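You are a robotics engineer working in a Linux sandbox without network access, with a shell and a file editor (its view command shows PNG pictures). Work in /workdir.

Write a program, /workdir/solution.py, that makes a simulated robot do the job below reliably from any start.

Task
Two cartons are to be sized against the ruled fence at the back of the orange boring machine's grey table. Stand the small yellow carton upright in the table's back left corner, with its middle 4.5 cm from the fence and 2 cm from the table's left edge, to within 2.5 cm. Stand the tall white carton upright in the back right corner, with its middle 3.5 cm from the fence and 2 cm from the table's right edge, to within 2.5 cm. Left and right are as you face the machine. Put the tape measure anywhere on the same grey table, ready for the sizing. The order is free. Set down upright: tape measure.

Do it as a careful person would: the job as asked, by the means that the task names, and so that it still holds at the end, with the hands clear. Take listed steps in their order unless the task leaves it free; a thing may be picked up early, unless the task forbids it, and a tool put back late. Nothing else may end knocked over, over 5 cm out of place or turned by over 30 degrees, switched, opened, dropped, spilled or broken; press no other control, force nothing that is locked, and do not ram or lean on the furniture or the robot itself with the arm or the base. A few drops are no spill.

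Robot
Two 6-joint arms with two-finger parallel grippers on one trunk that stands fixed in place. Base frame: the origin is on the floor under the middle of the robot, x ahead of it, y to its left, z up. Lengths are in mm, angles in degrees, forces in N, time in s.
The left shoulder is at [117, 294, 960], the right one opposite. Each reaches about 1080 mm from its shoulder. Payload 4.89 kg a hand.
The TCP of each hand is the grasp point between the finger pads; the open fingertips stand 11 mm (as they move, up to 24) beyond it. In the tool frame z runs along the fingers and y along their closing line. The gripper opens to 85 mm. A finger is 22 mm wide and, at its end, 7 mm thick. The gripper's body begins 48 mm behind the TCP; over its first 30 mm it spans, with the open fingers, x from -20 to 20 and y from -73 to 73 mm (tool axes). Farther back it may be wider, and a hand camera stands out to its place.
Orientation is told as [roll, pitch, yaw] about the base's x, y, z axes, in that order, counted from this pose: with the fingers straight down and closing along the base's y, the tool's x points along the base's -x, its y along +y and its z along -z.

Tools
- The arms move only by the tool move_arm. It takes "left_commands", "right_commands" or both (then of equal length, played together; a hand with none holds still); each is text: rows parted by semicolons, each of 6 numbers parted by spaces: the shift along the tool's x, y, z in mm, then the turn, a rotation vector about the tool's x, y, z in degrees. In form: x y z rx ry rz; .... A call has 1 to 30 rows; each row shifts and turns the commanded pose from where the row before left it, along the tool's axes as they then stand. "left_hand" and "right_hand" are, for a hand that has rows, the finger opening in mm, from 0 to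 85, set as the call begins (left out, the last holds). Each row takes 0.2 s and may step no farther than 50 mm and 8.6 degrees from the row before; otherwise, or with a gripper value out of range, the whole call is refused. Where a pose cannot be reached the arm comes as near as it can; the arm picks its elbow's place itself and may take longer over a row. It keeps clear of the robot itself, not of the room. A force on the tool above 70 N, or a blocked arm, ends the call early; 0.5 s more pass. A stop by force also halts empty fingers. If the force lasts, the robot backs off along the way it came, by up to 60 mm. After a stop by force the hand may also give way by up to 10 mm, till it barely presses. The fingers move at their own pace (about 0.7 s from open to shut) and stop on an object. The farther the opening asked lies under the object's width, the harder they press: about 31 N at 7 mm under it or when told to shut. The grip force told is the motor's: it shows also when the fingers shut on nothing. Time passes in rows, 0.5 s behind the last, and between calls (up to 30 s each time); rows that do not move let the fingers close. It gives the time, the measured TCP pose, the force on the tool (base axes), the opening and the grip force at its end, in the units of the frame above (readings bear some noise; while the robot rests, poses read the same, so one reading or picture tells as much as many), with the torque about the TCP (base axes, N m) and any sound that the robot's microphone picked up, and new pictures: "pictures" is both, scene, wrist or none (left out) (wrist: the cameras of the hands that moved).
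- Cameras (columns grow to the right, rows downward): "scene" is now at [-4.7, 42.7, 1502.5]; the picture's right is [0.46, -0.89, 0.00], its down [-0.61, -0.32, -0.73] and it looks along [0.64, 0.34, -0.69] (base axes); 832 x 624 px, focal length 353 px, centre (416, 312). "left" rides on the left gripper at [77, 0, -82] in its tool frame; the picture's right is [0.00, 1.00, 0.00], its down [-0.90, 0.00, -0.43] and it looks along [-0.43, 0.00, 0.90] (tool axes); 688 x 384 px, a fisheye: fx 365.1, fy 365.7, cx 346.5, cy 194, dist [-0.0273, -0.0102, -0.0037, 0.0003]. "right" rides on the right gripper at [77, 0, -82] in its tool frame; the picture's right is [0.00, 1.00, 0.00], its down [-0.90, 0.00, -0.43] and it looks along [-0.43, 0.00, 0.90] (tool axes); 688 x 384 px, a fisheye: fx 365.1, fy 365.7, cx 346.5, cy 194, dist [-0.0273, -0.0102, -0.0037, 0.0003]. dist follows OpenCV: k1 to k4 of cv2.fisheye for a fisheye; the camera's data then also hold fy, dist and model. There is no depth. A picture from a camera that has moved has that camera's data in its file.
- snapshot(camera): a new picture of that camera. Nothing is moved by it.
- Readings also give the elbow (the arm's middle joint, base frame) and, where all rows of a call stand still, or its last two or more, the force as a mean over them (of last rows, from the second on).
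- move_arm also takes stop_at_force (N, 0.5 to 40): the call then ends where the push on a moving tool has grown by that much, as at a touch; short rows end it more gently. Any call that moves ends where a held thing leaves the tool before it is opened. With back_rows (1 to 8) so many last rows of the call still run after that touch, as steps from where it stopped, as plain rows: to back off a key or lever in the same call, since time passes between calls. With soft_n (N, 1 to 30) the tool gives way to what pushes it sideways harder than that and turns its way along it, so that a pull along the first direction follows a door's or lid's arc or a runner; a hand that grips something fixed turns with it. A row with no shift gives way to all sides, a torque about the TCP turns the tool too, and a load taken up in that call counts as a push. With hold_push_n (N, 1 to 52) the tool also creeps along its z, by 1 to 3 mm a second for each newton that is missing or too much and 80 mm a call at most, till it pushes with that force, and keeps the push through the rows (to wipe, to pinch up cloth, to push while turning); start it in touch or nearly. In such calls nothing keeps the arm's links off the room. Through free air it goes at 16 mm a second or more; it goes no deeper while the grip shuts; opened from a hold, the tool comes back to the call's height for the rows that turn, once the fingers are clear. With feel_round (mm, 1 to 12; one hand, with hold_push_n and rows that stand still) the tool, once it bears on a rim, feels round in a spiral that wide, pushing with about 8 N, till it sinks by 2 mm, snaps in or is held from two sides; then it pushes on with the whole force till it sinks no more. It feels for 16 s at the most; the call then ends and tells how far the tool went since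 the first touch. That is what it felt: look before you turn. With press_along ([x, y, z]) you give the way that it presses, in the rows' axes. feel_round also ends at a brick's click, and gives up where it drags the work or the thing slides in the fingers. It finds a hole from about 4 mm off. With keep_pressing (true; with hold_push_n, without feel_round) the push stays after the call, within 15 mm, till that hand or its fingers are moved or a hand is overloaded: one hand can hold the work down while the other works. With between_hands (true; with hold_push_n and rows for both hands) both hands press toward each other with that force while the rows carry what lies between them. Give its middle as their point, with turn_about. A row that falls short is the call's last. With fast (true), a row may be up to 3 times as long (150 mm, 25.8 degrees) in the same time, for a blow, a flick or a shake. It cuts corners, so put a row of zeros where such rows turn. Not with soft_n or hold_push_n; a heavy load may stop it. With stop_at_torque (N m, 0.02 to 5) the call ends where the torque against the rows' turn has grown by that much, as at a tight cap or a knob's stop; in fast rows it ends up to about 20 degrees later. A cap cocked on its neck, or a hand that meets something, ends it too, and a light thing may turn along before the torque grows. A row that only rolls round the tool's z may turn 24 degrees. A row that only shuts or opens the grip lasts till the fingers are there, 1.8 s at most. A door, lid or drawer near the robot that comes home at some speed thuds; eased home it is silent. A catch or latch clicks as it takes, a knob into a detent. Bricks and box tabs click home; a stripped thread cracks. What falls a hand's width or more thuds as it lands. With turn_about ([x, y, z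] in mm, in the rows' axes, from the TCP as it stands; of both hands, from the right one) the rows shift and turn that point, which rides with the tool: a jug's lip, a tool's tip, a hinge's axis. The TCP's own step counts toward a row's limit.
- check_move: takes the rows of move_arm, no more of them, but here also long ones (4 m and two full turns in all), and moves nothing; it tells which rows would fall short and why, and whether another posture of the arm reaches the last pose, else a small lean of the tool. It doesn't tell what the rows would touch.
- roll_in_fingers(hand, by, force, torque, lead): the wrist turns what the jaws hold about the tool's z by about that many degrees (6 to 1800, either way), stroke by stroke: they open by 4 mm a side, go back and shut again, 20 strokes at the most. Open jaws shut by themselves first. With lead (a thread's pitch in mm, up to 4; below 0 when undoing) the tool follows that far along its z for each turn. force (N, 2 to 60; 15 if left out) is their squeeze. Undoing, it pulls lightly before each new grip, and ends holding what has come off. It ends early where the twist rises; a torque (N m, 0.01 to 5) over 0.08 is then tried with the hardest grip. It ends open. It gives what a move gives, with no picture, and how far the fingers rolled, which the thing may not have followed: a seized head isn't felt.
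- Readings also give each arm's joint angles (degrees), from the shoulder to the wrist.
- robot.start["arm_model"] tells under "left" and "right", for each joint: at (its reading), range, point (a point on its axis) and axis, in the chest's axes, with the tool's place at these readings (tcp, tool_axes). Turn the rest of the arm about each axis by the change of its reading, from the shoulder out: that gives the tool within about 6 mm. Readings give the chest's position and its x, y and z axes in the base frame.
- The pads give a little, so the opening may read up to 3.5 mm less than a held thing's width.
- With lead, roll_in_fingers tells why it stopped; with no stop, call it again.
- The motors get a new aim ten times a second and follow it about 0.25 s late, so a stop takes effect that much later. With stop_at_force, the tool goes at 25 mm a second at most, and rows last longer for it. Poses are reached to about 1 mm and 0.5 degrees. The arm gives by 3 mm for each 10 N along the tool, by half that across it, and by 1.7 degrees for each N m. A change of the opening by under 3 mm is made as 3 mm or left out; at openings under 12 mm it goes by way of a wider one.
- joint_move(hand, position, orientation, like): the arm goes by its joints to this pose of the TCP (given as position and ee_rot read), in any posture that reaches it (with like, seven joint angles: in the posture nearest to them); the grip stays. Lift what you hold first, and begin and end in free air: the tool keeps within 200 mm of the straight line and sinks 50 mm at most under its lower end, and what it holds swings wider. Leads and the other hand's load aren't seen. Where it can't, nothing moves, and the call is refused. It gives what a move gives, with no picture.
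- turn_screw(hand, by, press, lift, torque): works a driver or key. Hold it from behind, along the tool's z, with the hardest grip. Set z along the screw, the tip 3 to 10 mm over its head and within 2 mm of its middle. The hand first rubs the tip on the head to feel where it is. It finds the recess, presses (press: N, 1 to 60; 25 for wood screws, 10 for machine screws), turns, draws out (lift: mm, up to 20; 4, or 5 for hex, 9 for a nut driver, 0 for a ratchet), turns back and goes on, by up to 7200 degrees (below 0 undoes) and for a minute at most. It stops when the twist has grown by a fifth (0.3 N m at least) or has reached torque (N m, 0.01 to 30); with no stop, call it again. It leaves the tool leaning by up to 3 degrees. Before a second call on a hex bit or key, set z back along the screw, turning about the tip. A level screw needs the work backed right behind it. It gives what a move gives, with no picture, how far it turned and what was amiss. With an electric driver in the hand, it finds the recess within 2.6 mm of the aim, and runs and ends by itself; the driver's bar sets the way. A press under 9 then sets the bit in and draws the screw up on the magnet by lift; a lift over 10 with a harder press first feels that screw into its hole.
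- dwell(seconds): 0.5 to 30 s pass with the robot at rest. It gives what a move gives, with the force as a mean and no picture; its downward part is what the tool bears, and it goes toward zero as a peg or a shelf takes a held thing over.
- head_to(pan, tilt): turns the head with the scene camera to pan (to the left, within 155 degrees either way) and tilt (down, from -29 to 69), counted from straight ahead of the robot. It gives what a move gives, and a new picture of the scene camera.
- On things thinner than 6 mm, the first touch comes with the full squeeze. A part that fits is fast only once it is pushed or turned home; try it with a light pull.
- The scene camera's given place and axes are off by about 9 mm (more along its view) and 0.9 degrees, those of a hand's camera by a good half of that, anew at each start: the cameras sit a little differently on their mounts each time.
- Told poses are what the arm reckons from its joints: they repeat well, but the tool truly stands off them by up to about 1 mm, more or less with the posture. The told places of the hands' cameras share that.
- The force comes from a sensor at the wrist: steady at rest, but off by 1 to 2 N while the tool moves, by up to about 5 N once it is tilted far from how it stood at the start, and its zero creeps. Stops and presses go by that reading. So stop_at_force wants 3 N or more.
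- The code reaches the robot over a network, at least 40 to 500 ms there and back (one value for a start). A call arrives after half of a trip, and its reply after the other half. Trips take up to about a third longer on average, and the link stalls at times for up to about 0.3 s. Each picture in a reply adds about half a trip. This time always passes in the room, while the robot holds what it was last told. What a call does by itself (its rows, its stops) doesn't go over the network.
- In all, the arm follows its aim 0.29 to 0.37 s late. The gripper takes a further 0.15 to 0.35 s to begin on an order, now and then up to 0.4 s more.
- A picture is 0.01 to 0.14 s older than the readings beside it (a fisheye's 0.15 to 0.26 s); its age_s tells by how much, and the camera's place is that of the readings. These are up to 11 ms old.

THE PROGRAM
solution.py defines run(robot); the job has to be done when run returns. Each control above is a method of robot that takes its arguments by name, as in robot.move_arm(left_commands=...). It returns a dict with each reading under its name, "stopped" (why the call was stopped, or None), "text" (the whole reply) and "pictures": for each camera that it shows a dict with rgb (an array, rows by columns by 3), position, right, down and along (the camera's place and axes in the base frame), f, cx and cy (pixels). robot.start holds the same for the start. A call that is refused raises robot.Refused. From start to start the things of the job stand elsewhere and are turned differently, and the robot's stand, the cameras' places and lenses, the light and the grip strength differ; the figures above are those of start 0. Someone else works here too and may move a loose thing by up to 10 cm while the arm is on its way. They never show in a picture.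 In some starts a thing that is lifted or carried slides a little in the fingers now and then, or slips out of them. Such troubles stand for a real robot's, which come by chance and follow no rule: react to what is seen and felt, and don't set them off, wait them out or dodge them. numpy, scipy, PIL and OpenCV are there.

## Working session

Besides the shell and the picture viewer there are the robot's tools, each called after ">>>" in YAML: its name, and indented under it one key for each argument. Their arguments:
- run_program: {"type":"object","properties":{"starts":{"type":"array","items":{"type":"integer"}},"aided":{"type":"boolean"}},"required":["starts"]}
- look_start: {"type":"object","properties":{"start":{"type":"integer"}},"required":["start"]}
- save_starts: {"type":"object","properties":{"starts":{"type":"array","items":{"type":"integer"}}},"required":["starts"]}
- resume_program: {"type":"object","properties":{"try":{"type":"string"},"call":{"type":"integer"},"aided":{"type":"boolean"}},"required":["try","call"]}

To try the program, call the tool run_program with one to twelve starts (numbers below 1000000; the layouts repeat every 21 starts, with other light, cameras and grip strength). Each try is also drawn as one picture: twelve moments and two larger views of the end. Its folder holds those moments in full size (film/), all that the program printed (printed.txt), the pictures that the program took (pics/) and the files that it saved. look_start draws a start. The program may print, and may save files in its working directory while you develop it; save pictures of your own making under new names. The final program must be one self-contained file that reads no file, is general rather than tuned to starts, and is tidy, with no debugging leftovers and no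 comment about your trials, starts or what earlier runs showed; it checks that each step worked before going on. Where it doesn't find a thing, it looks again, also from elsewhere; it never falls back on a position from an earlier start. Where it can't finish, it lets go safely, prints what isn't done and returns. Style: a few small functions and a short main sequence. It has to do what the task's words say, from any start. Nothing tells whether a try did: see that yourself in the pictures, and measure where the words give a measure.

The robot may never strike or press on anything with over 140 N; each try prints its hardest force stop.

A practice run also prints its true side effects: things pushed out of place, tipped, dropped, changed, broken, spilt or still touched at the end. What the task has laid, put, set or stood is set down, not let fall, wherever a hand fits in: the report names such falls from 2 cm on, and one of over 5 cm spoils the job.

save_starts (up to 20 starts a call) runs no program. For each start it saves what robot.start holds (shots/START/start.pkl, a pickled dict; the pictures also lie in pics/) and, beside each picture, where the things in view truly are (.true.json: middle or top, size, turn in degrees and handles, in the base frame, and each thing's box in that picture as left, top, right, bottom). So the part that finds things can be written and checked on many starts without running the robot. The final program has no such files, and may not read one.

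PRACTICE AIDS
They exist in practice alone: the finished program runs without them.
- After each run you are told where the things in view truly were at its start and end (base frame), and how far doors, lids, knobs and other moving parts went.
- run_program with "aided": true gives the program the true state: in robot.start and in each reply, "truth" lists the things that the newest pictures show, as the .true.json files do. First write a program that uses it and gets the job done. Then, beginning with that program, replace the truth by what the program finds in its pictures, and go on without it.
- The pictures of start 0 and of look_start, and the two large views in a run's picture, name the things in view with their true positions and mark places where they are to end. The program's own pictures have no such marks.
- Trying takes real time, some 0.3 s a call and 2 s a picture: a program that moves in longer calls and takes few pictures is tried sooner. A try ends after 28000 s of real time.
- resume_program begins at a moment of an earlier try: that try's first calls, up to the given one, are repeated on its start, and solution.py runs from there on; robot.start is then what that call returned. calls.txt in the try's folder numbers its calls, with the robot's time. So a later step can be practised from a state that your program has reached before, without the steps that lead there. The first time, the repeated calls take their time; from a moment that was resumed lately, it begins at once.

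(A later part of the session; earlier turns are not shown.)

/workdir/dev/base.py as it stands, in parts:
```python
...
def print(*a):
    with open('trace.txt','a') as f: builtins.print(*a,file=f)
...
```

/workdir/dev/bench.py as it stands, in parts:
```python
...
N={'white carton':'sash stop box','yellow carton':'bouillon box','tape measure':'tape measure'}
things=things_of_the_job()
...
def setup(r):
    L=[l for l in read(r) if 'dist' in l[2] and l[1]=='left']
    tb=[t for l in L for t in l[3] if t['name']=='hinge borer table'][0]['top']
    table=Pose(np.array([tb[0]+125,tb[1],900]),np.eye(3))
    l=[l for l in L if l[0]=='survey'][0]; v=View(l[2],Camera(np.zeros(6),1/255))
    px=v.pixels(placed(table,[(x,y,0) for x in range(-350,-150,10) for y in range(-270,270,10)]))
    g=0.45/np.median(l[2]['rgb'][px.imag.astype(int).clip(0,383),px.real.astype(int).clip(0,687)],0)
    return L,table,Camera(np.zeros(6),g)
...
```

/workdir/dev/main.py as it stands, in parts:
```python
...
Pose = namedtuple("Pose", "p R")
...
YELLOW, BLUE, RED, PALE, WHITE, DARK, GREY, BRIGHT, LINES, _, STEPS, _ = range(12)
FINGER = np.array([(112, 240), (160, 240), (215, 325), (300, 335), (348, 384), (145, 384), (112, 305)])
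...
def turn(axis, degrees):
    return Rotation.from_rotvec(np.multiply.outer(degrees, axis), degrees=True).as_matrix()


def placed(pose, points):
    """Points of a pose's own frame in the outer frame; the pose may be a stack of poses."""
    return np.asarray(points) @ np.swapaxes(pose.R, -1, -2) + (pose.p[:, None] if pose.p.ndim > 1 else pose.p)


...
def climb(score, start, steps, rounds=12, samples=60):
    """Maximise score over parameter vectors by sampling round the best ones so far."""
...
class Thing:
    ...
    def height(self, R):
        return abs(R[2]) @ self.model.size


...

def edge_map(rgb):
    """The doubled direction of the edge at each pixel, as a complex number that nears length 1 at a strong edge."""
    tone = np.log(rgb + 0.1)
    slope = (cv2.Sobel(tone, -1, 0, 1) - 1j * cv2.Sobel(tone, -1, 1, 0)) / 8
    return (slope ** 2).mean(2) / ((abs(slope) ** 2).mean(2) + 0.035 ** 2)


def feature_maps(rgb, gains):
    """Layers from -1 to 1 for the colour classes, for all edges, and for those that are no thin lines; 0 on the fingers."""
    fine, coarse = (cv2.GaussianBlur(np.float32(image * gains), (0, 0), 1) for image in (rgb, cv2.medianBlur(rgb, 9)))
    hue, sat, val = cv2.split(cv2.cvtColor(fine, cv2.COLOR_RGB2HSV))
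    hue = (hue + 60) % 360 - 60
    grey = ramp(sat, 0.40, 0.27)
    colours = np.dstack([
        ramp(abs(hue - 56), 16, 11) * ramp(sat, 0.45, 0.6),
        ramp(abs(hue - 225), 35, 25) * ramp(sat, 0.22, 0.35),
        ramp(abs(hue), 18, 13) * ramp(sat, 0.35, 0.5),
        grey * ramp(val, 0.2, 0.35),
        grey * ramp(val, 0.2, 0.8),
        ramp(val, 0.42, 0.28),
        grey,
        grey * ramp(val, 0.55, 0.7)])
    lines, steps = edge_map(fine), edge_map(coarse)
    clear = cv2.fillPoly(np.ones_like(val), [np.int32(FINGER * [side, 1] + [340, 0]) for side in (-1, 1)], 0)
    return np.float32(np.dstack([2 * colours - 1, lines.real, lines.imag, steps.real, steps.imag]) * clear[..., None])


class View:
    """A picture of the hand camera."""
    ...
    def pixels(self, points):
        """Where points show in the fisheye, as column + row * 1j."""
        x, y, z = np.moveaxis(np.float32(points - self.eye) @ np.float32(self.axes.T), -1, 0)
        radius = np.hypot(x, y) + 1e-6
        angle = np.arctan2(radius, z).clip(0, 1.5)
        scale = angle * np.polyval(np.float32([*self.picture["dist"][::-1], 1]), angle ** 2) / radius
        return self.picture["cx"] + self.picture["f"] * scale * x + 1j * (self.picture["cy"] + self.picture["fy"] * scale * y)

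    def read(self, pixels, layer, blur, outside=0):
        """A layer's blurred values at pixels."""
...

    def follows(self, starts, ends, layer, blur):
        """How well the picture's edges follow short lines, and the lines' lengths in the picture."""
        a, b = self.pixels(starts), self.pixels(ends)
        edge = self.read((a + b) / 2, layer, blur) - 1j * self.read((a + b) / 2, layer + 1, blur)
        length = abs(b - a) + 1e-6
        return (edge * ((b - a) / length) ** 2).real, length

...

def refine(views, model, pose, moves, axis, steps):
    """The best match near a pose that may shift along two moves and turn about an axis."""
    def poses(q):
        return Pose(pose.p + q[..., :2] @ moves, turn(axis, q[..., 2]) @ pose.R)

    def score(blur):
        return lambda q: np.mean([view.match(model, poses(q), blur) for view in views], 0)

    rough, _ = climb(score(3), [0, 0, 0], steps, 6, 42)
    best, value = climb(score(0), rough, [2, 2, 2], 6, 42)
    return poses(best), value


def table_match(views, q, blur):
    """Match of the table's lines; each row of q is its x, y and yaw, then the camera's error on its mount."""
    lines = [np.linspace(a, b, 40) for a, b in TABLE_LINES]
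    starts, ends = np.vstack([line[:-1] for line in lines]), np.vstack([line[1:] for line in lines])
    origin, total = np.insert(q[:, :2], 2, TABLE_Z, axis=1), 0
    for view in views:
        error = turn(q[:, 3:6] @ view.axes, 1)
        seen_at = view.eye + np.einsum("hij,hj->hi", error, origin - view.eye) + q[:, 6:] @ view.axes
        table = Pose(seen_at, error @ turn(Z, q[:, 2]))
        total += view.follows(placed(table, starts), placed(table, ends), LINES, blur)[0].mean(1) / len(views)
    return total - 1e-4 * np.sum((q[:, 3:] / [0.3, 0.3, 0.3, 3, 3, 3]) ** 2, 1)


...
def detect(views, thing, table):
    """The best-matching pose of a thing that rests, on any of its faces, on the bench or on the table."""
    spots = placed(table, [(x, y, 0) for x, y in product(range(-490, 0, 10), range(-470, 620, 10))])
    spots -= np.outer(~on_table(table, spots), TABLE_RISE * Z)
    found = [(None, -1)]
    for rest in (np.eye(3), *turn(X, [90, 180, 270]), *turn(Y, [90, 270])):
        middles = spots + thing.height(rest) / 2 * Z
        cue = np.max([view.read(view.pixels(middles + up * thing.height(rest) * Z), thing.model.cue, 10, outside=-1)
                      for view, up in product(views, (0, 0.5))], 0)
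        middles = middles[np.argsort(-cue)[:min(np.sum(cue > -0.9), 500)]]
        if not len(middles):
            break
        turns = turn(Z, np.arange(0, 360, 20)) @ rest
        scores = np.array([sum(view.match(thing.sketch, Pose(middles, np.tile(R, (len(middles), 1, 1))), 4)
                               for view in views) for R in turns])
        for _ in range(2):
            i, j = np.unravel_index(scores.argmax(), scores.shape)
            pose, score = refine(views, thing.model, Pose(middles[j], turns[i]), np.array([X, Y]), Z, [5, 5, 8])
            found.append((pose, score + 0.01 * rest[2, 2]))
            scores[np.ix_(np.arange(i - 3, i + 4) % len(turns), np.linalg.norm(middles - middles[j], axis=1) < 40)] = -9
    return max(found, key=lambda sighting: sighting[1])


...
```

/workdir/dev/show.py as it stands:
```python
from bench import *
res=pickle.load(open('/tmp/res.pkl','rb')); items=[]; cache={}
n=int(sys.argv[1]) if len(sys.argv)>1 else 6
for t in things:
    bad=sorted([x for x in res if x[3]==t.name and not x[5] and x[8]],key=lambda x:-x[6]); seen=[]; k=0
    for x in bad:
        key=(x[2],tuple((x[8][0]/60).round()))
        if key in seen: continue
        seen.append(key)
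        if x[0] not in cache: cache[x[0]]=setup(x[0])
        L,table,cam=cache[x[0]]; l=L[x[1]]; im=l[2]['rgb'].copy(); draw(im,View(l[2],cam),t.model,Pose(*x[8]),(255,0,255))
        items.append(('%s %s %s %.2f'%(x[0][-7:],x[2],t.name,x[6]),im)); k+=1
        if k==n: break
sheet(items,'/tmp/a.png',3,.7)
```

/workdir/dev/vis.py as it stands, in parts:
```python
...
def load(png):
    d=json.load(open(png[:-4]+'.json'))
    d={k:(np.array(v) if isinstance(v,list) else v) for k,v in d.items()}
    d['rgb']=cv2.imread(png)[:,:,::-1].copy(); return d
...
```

View /tmp/a.png

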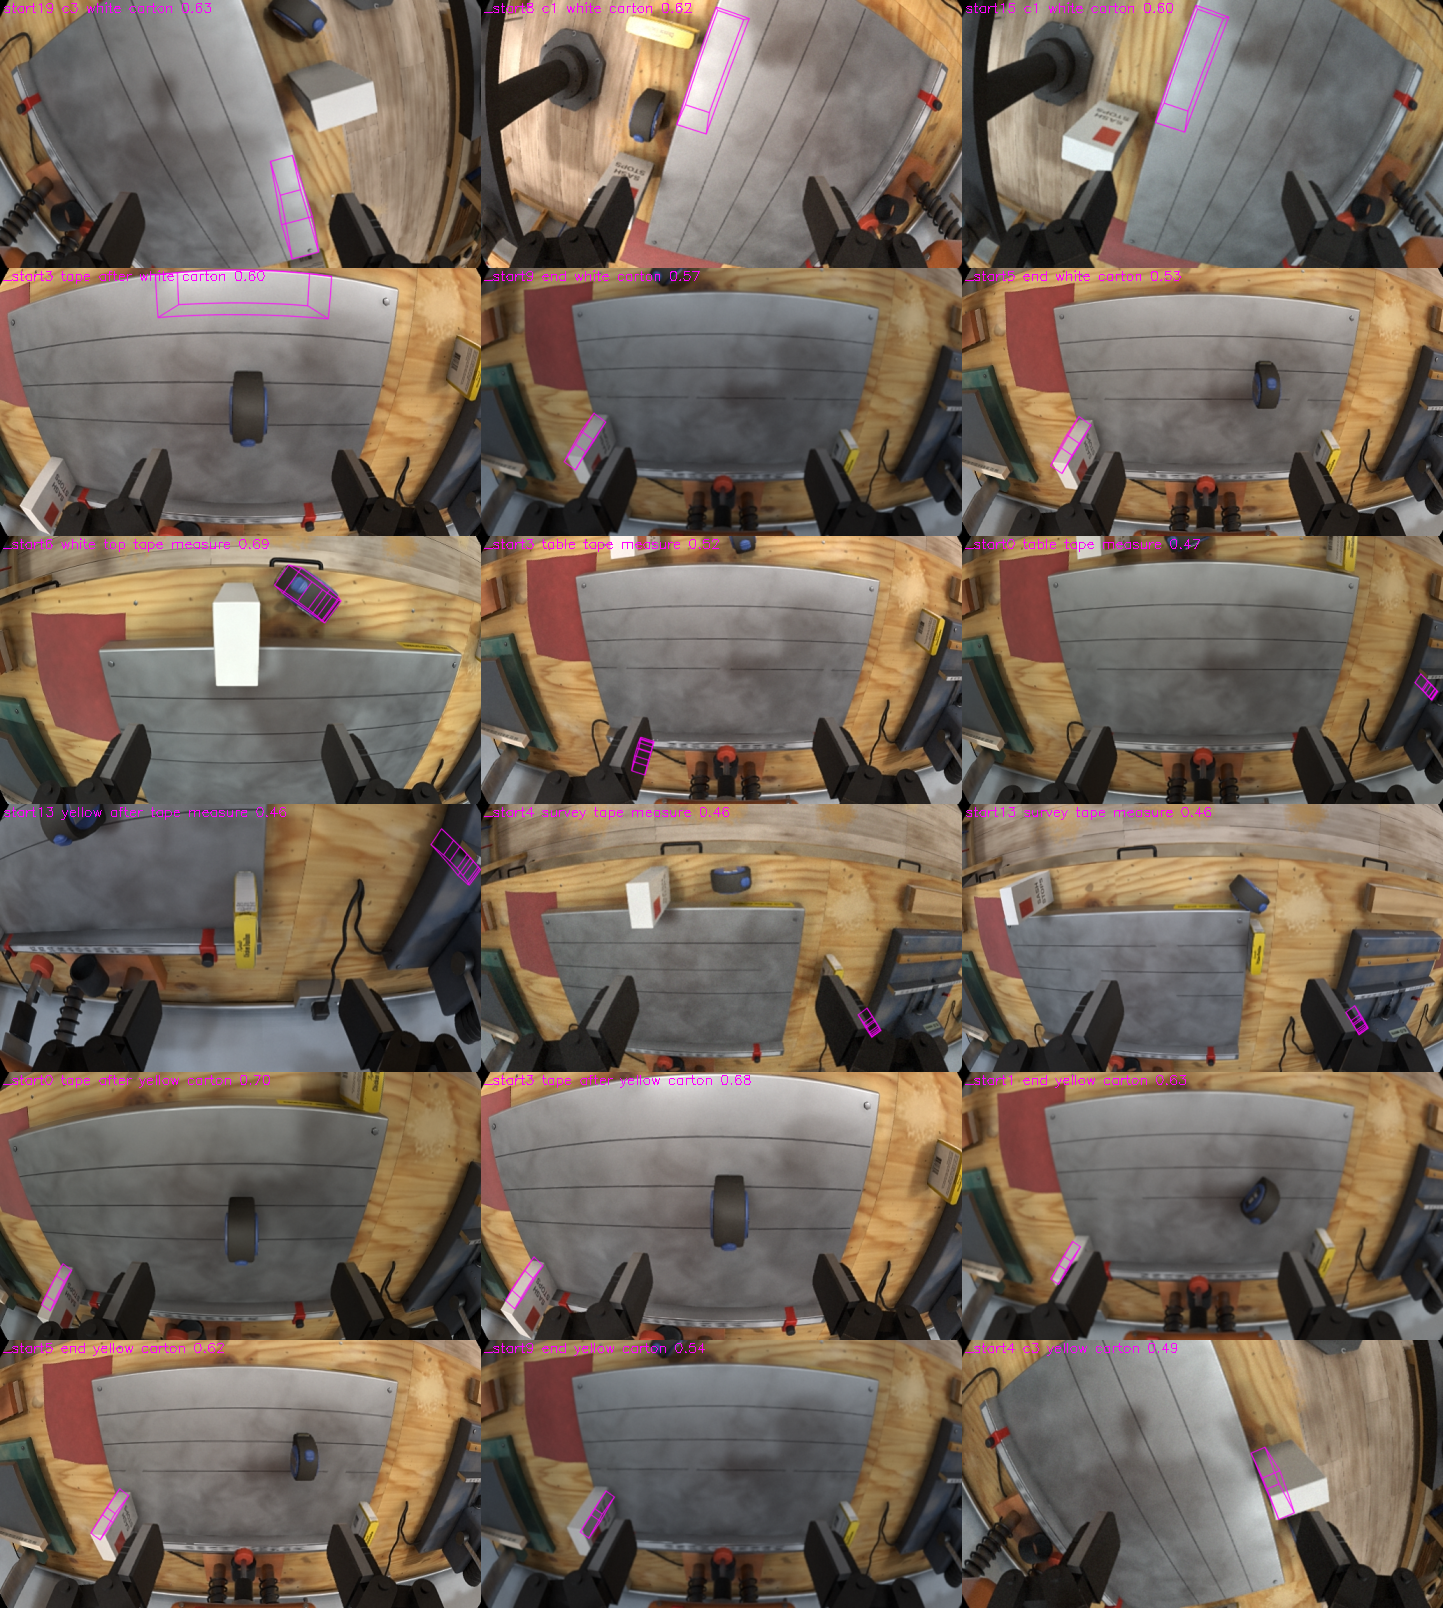

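```bash
cd /workdir/dev; python3 - <<'E'
s=open('main.py').read()
s=s.replace('''    lines, steps = edge_map(fine), edge_map(coarse)
    clear = cv2.fillPoly(np.ones_like(val), [np.int32(FINGER * [side, 1] + [340, 0]) for side in (-1, 1)], 0)
    return np.float32(np.dstack([2 * colours - 1, lines.real, lines.imag, steps.real, steps.imag]) * clear[..., None])
''','''    clear = cv2.fillPoly(np.ones_like(val), [np.int32(FINGER * [side, 1] + [340, 0]) for side in (-1, 1)], 0)
    lines, steps = edge_map(fine) * clear, edge_map(coarse) * clear
    return np.float32(np.dstack([colours * clear[..., None], lines.real, lines.imag, steps.real, steps.imag]))
''')
s=s.replace('Layers from -1 to 1 for the colour','Layers for the colour')
a=s.index('    def follows('); b=s.index('def refine(')
s=s[:a]+'''    def follows(self, a, b, layer, blur):
        """How well the picture's edges follow short lines from pixels a to pixels b."""
        edge = self.read((a + b) / 2, layer, blur) - 1j * self.read((a + b) / 2, layer + 1, blur)
        return (edge * ((b - a) / (abs(b - a) + 1e-6)) ** 2).real

    def terms(self, model, poses, blur):
        """How well each pose of the model explains the picture: 0 for not at all, 1 at best."""
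        def facing(points, normals):
            return np.einsum("hji,hj->hi", poses.R, self.eye - poses.p) @ normals.T - np.sum(points * normals, 1)

        area = facing(model.points, model.normals).clip(1e-6) * np.where(model.colours <= RED, 3, 1)
        colour = self.read(self.pixels(placed(poses, model.points)), model.colours, blur, outside=0.5)
        one, other = (facing(model.edges[0], normals) > 0 for normals in model.edge_normals)
        sharp = np.sum(np.prod(model.edge_normals, 0), 1) < 0.5
        a, b = (self.pixels(placed(poses, ends)) for ends in model.edges)
        edge, length = self.follows(a, b, STEPS, blur), abs(b - a) + 1e-6
        outward = 1j * (b - a) / length * np.sign(((a - self.pixels(poses.p)[:, None]) / (b - a + 1e-6)).imag)
        sides = [np.average(edge, 1, length * (one ^ other) * (outward * way).real.clip(0) ** 2 + 1e-6) for way in 1j ** np.arange(0, 4, 0.5)]
        overall = np.average(edge, 1, length * ((one ^ other) + 0.4 * (one & other & sharp)) + 1e-6)
        return np.average(colour, 1, area), overall, np.min(sides, 0)

    def match(self, model, poses, blur):
        colour, overall, weakest = self.terms(model, poses, blur)
        return colour * (0.2 + 0.5 * overall + 0.3 * weakest)


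'''+s[b:]
s=s.replace('view.follows(placed(table, starts), placed(table, ends), LINES, blur)[0].mean(1)','view.follows(view.pixels(placed(table, starts)), view.pixels(placed(table, ends)), LINES, blur).mean(1)')
s=s.replace('''        cue = np.max([view.read(view.pixels(middles + up * thing.height(rest) * Z), thing.model.cue, 10, outside=-1)
                      for view, up in product(views, (0, 0.5))], 0)
        middles = middles[np.argsort(-cue)[:min(np.sum(cue > -0.9), 500)]]''','''        cue = np.max([view.read(view.pixels(middles + thing.height(rest) / 4 * Z), thing.model.cue, 16) for view in views], 0)
        middles = middles[np.argsort(-cue)[:min(np.sum(cue > 0.005), 700)]]''')
s=s.replace('found = [(None, -1)]','found = [(None, 0)]')
open('main.py','w').write(s)
E
export OMP_NUM_THREADS=1 OPENBLAS_NUM_THREADS=1; time python3 bench.py; python3 show.py 6
```

```text
white carton vis 55 ok 47 pcts [33. 39. 50. 59. 83.]
   false near [('_start0', 12, '0.42', '0.40')]
   false far  [('_start9', 33, '0.43'), ('_start5', 33, '0.41'), ('start19', 3, '0.40'), ('start15', 3, '0.39'), ('_start8', 1, '0.39'), ('_start3', 22, '0.39'), ('_start4', 3, '0.38'), ('start19', 1, '0.38')]
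   missed     [('start19', 3, '0.40', '0.36'), ('start15', 3, '0.39', '0.31'), ('_start4', 3, '0.38', '0.35'), ('start19', 1, '0.38', '0.21'), ('start12', 3, '0.37', '0.28'), ('_start8', 3, '0.36', '0.40'), ('_start4', 7, '0.29', '0.28'), ('start19', 7, '0.18', '0.16')]
tape measure vis 72 ok 66 pcts [30. 37. 41. 48. 63.]
   false near [('_start5', 22, '0.63', '0.57'), ('_start9', 23, '0.54', '0.49'), ('_start0', 1, '0.52', '0.51'), ('start19', 6, '0.51', '0.47'), ('start17', 7, '0.49', '0.47'), ('start13', 2, '0.44', '0.44'), ('_start0', 23, '0.33', '0.29'), ('_start0', 2, '0.30', '0.22')]
   false far  [('_start4', 8, '0.24'), ('_start9', 32, '0.23'), ('_start2', 2, '0.18'), ('_start6', 2, '0.18'), ('start19', 8, '0.17'), ('_start9', 12, '0.12'), ('_start5', 12, '0.12'), ('_start2', 12, '0.12')]
   missed     [('_start5', 22, '0.63', '0.57'), ('_start9', 23, '0.54', '0.49'), ('_start0', 1, '0.52', '0.51'), ('start19', 6, '0.51', '0.47'), ('start17', 7, '0.49', '0.47'), ('start13', 2, '0.44', '0.44')]
yellow carton vis 63 ok 56 pcts [25. 32. 35. 39. 57.]
   false near [('_start0', 3, '0.34', '0.22'), ('start15', 6, '0.32', '0.31')]
   false far  [('_start8', 1, '0.38'), ('_start5', 1, '0.37'), ('_start0', 2, '0.31'), ('_start9', 2, '0.31'), ('_start0', 33, '0.31'), ('_start1', 2, '0.30'), ('_start6', 33, '0.30'), ('_start8', 22, '0.30')]
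   missed     [('_start8', 1, '0.38', '0.04'), ('_start5', 1, '0.37', '0.36'), ('start13', 2, '0.29', '0.26'), ('_start2', 1, '0.27', '0.26'), ('start15', 7, '0.27', '0.25'), ('_start5', 22, '0.27', '0.24'), ('start12', 7, '0.25', '0.12')]
real	2m34.303s
user	4m54.179s
sys	0m0.749s
```

View /tmp/a.png

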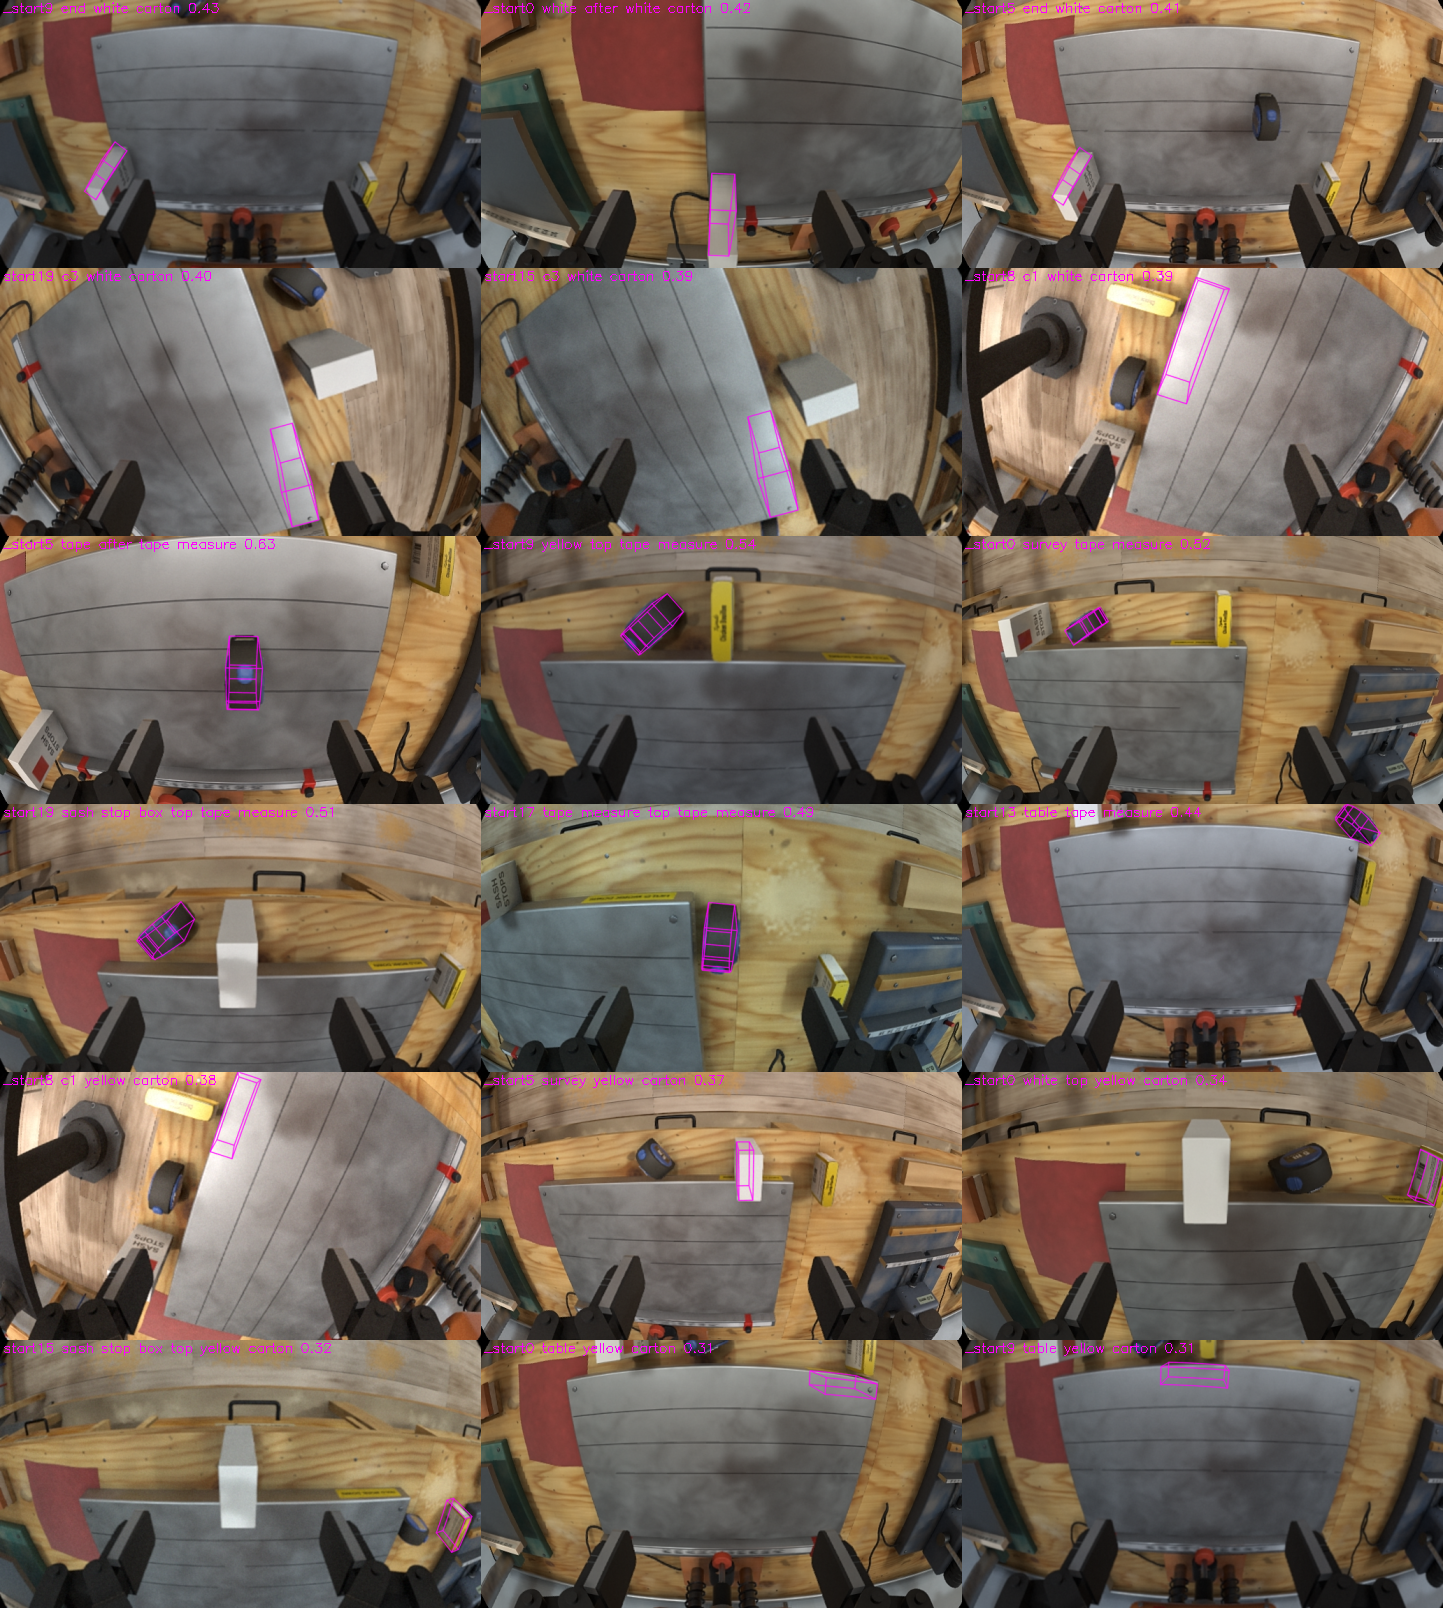

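```bash
cd /workdir/dev; cat > terms.py <<'E'
from bench import *
np.set_printoptions(precision=2,suppress=True,linewidth=220)
res=pickle.load(open('/tmp/res.pkl','rb')); out={}
for r in sorted({x[0] for x in res}):
    L,table,cam=setup(r); V={}
    for x in res:
        if x[0]!=r or not x[8]: continue
        if x[1] not in V: V[x[1]]=View(L[x[1]][2],cam)
        t=[t for t in things if t.name==x[3]][0]
        tm=np.array(V[x[1]].terms(t.model,Pose(x[8][0][None],x[8][1][None]),0)).ravel()
        if x[5] and x[4]: out.setdefault((t.name,'true'),[]).append(tm)
        elif not x[5] and not(x[9] and x[9]<60): out.setdefault((t.name,'false'),[]).append(tm)
for k,v in sorted(out.items()):
    v=np.array(v); print(k,len(v))
    for j,n in enumerate(['colour','overall','weakest']): print('   ',n,np.percentile(v[:,j],[0,5,25,50,75,95,100]))
for name,f in dict(a=lambda c,o,w:c*(.2+.5*o+.3*w),b=lambda c,o,w:c*(.5*o+.5*w),c=lambda c,o,w:c**.5*(.5*o+.5*w),d=lambda c,o,w:c*(.05+.3*o+.65*w)).items():
    for t in things: print(name,t.name,np.percentile(f(*np.array(out[t.name,'true']).T),[0,5,25,50]),np.percentile(f(*np.array(out[t.name,'false']).T),[50,75,95,100]))
E
python3 terms.py
```

```text
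('tape measure', 'false') 9
    colour [0.51 0.51 0.51 0.78 0.82 0.85 0.86]
    overall [0.03 0.04 0.04 0.04 0.09 0.16 0.17]
    weakest [-0.16 -0.15 -0.09  0.    0.    0.03  0.04]
('tape measure', 'true') 66
    colour [0.61 0.64 0.69 0.76 0.85 0.95 1.  ]
    overall [0.36 0.46 0.52 0.58 0.65 0.73 0.75]
    weakest [0.04 0.21 0.37 0.48 0.58 0.68 0.71]
('white carton', 'false') 67
    colour [0.33 0.39 0.66 0.74 0.79 0.96 1.  ]
    overall [0.03 0.1  0.19 0.28 0.35 0.42 0.44]
    weakest [-0.04 -0.02 -0.01 -0.    0.    0.06  0.26]
('white carton', 'true') 47
    colour [0.57 0.64 0.74 0.83 0.92 0.99 1.  ]
    overall [0.38 0.5  0.63 0.7  0.79 0.9  0.91]
    weakest [-0.02  0.04  0.44  0.57  0.71  0.79  0.82]
('yellow carton', 'false') 34
    colour [0.48 0.63 0.76 0.84 0.92 0.95 1.  ]
    overall [0.05 0.11 0.24 0.28 0.32 0.38 0.42]
    weakest [-0.08 -0.05 -0.01 -0.    0.    0.02  0.11]
('yellow carton', 'true') 56
    colour [0.65 0.72 0.8  0.86 0.93 0.99 1.  ]
    overall [0.27 0.29 0.35 0.41 0.46 0.59 0.71]
    weakest [0.   0.02 0.1  0.16 0.3  0.49 0.7 ]
a white carton [0.32 0.38 0.49 0.58] [0.24 0.28 0.39 0.43]
a tape measure [0.29 0.36 0.4  0.47] [0.17 0.17 0.23 0.23]
a yellow carton [0.24 0.31 0.34 0.38] [0.27 0.29 0.34 0.39]
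b white carton [0.22 0.26 0.37 0.5 ] [0.1  0.13 0.19 0.3 ]
b tape measure [0.18 0.26 0.33 0.38] [0.01 0.02 0.06 0.08]
b yellow carton [0.12 0.15 0.19 0.24] [0.11 0.13 0.16 0.19]
c white carton [0.27 0.3  0.43 0.57] [0.12 0.15 0.2  0.32]
c tape measure [0.2  0.3  0.38 0.45] [0.01 0.02 0.07 0.09]
c yellow carton [0.13 0.17 0.21 0.25] [0.13 0.14 0.18 0.2 ]
d white carton [0.2  0.22 0.37 0.51] [0.09 0.11 0.17 0.31]
d tape measure [0.16 0.25 0.33 0.39] [0.03 0.03 0.08 0.1 ]
d yellow carton [0.1  0.15 0.19 0.24] [0.11 0.12 0.15 0.16]
```

```bash
cd /workdir/dev; cat > ey.py <<'E'
from bench import *
rowsl=[]
t=things[int(sys.argv[1])]
for r,tag in [('005_start1','top'),('005_start2','top'),('005_start3','after'),('005_start6','survey'),('005_start9','survey'),('005_start13','top'),('007_start17','top'),('007_start8','top')]:
    L,table,cam=setup('../runs/'+r); l=[l for l in L if l[0]==tag or (tag in l[0].split()[-1:] and (l[0].startswith(t.name.split()[0]) or l[0].startswith(N[t.name])))][0]
    v=View(l[2],cam); tt={t['name']:t for t in l[3]}[N[t.name]]
    tp=Pose(np.array(tt['centre'],float),turn(Z,tt['yaw'])); q,s=refine([v],t.model,tp,np.array([X,Y]),Z,[5,5,3])
    c=v.pixels(q.p); im=l[2]['rgb'].copy(); im2=im.copy(); e=np.uint8(255*np.hypot(v.maps[0][...,STEPS],v.maps[0][...,STEPS+1])); e=np.dstack([e,e,e]); 
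    S=2; big=lambda a:cv2.resize(a,None,fx=S,fy=S,interpolation=cv2.INTER_CUBIC)
    im,im2,e=map(big,(im,im2,e))
    a,b=(v.pixels(placed(q,x))*S+.5+.5j for x in t.model.edges)
    one,other=((v.eye-q.p)@q.R@n.T-np.sum(t.model.edges[0]*n,1)>0 for n in t.model.edge_normals)
    for p0,p1,vis in zip(a,b,one^other):
        if vis:
            for I in (im2,e): cv2.line(I,(int(p0.real),int(p0.imag)),(int(p1.real),int(p1.imag)),(255,0,255),1)
    crop=lambda a:cv2.getRectSubPix(a,(170,300),(c.real*S,c.imag*S))
    rowsl.append(np.vstack([crop(im),crop(im2),crop(e)])); print(r,np.round(np.ravel(v.terms(t.model,Pose(q.p[None],q.R[None]),0)),2),q.p-tp.p)
cv2.imwrite('/tmp/a.png',np.hstack(rowsl)[:,:,::-1])
E
python3 ey.py 2
```

```text
005_start1 [1.  0.6 0.5] [-6.2 -7.5  0. ]
005_start2 [1.  0.4 0.4] [-4.1  2.3  0. ]
005_start3 [0.9 0.4 0. ] [6.1 3.9 0. ]
005_start6 [0.8 0.4 0.1] [ 0.6 -5.   0. ]
005_start9 [0.8 0.5 0.3] [-3.  -0.6  0. ]
005_start13 [1.  0.6 0.3] [-6.8  2.3  0. ]
007_start17 [0.9 0.4 0.1] [ 1.  -4.2  0. ]
007_start8 [0.9 0.4 0.4] [-6.8 -1.2  0. ]
```

View /tmp/a.png

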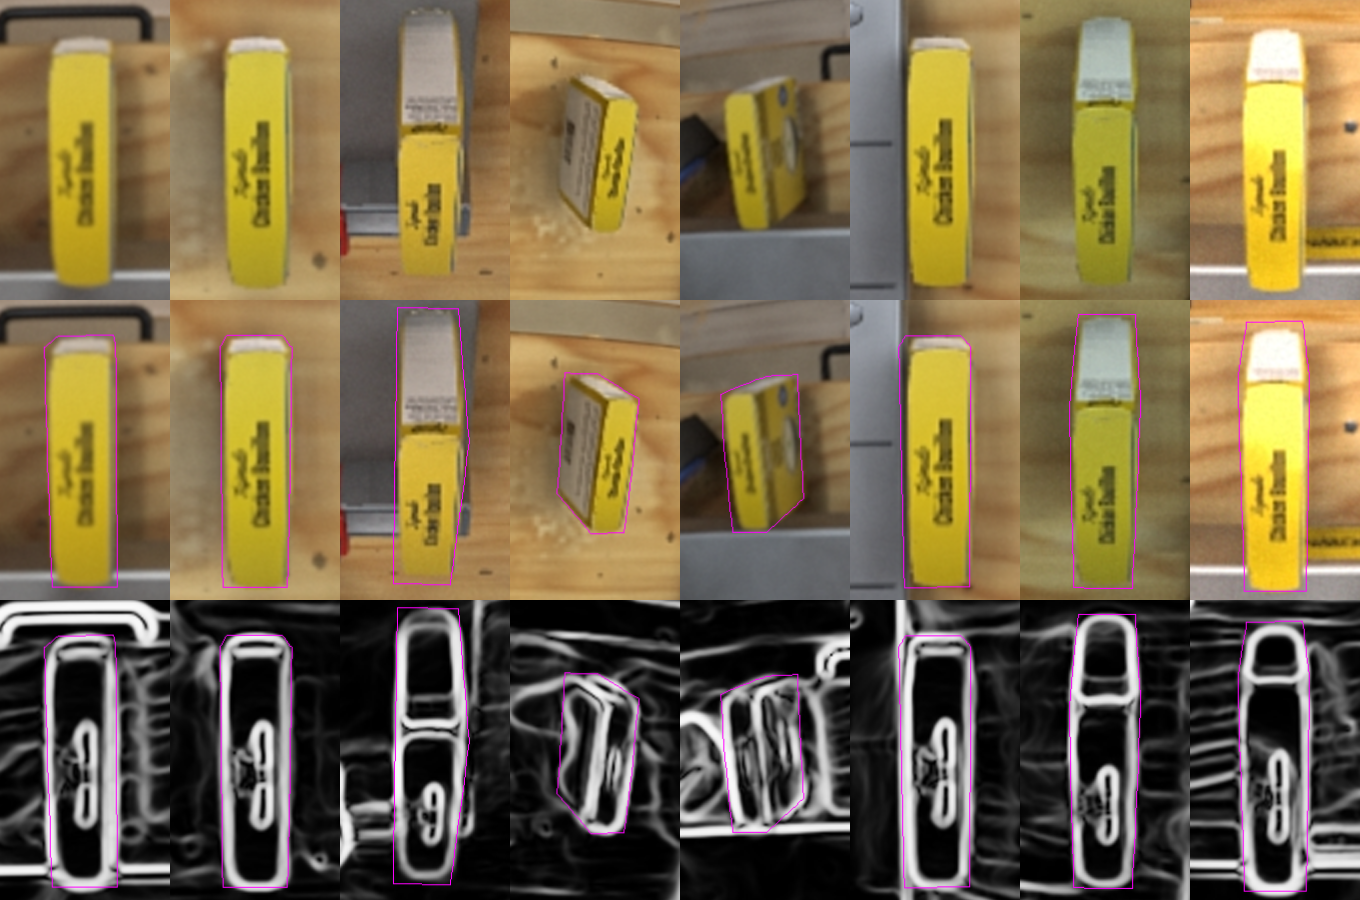

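```bash
cd /workdir/dev; python3 - <<'E'
s=open('main.py').read()
s=s.replace('''def edge_map(rgb):
    """The doubled direction of the edge at each pixel, as a complex number that nears length 1 at a strong edge."""
    tone = np.log(rgb + 0.1)
''','''def edge_map(tone):
    """The doubled direction of the edge at each pixel, as a complex number that nears length 1 at a strong edge."""
''')
s=s.replace("lines, steps = edge_map(fine) * clear, edge_map(coarse) * clear","""yellow = cv2.GaussianBlur(cv2.medianBlur(colours[..., YELLOW].copy(), 5), (0, 0), 1)
    lines, steps = (edge_map(tone) * clear for tone in (np.log(fine + 0.1), np.dstack([np.log(coarse + 0.1), yellow])))""")
s=s.replace("0.035 ** 2","0.03 ** 2")
s=s.replace("cv2.medianBlur(rgb, 9)","cv2.medianBlur(rgb, 7)")
s=s.replace("return colour * (0.2 + 0.5 * overall + 0.3 * weakest)","return colour * (0.05 + 0.6 * overall + 0.35 * weakest)")
open('main.py','w').write(s)
E
cat > fitsize.py <<'E'
from bench import *
np.set_printoptions(precision=2,suppress=True,linewidth=220)
def data(r):
    L,table,cam=setup(r); out=[]
    for l in L:
        if not any(k in l[0] for k in('survey','top','c1','after')): continue
        v=View(l[2],cam); T={t['name']:t for t in l[3]}
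        for k,t in enumerate(things):
            tt=T.get(N[t.name])
            if not tt: continue
            tp=Pose(np.array(tt['centre'],float),turn(Z,tt['yaw'])); px=v.pixels(tp.p)
            if not(100<px.real<600 and 50<px.imag<230): continue
            q,s=refine([v],t.model,tp,np.array([X,Y]),Z,[5,5,3])
            def sc(ds):
                res=[]
                for d in ds:
                    f=1+d[:3]/t.model.size; m=t.model._replace(points=t.model.points*f,edges=tuple(e*f for e in t.model.edges))
                    res.append(v.match(m,Pose((q.p+[d[3],d[4],d[2]/2])[None],q.R[None]),0)[0])
                return np.array(res)
            b,s2=climb(sc,np.zeros(5),[2,2,2,1,1],6,30); out.append((k,*b[:3],s,s2))
    return out
if __name__=='__main__':
    cv2.setNumThreads(1)
    with Pool(2) as P: res=np.array(sum(P.map(data,sorted(glob.glob('../runs/00[457]_*'))),[]))
    for k in range(3): print(things[k].name,np.median(res[res[:,0]==k],0)[1:],np.std(res[res[:,0]==k],0)[1:],np.percentile(res[res[:,0]==k][:,4:],5,axis=0))
E
export OMP_NUM_THREADS=1 OPENBLAS_NUM_THREADS=1; time python3 fitsize.py; python3 ey.py 1
```

```text
white carton [-0.67 -0.65 -0.66  0.58  0.63] [1.45 0.75 1.44 0.18 0.17] [0.31 0.33]
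tape measure [-1.26 -0.89 -1.26  0.44  0.49] [1.58 1.25 1.88 0.1  0.09] [0.34 0.38]
yellow carton [-2.21 -3.39 -1.4   0.38  0.54] [1.91 0.94 1.81 0.13 0.17] [0.29 0.36]
005_start1 [0.7 0.6 0.4] [-5.8 -6.   0. ]
005_start2 [0.7 0.7 0.4] [-4.9  3.6  0. ]
005_start3 [0.9 0.7 0.4] [4.  3.8 0. ]
005_start6 [0.8 0.6 0.4] [ 1.9 -8.2  0. ]
005_start9 [0.8 0.5 0.3] [-3.8 -1.   0. ]
005_start13 [0.8 0.6 0.6] [-5.7  4.7  0. ]
007_start17 [0.9 0.6 0.5] [ 4.3 -5.5  0. ]
007_start8 [0.6 0.6 0.5] [-5.  -1.3  0. ]
real	0m16.802s
user	0m31.382s
sys	0m0.825s
```

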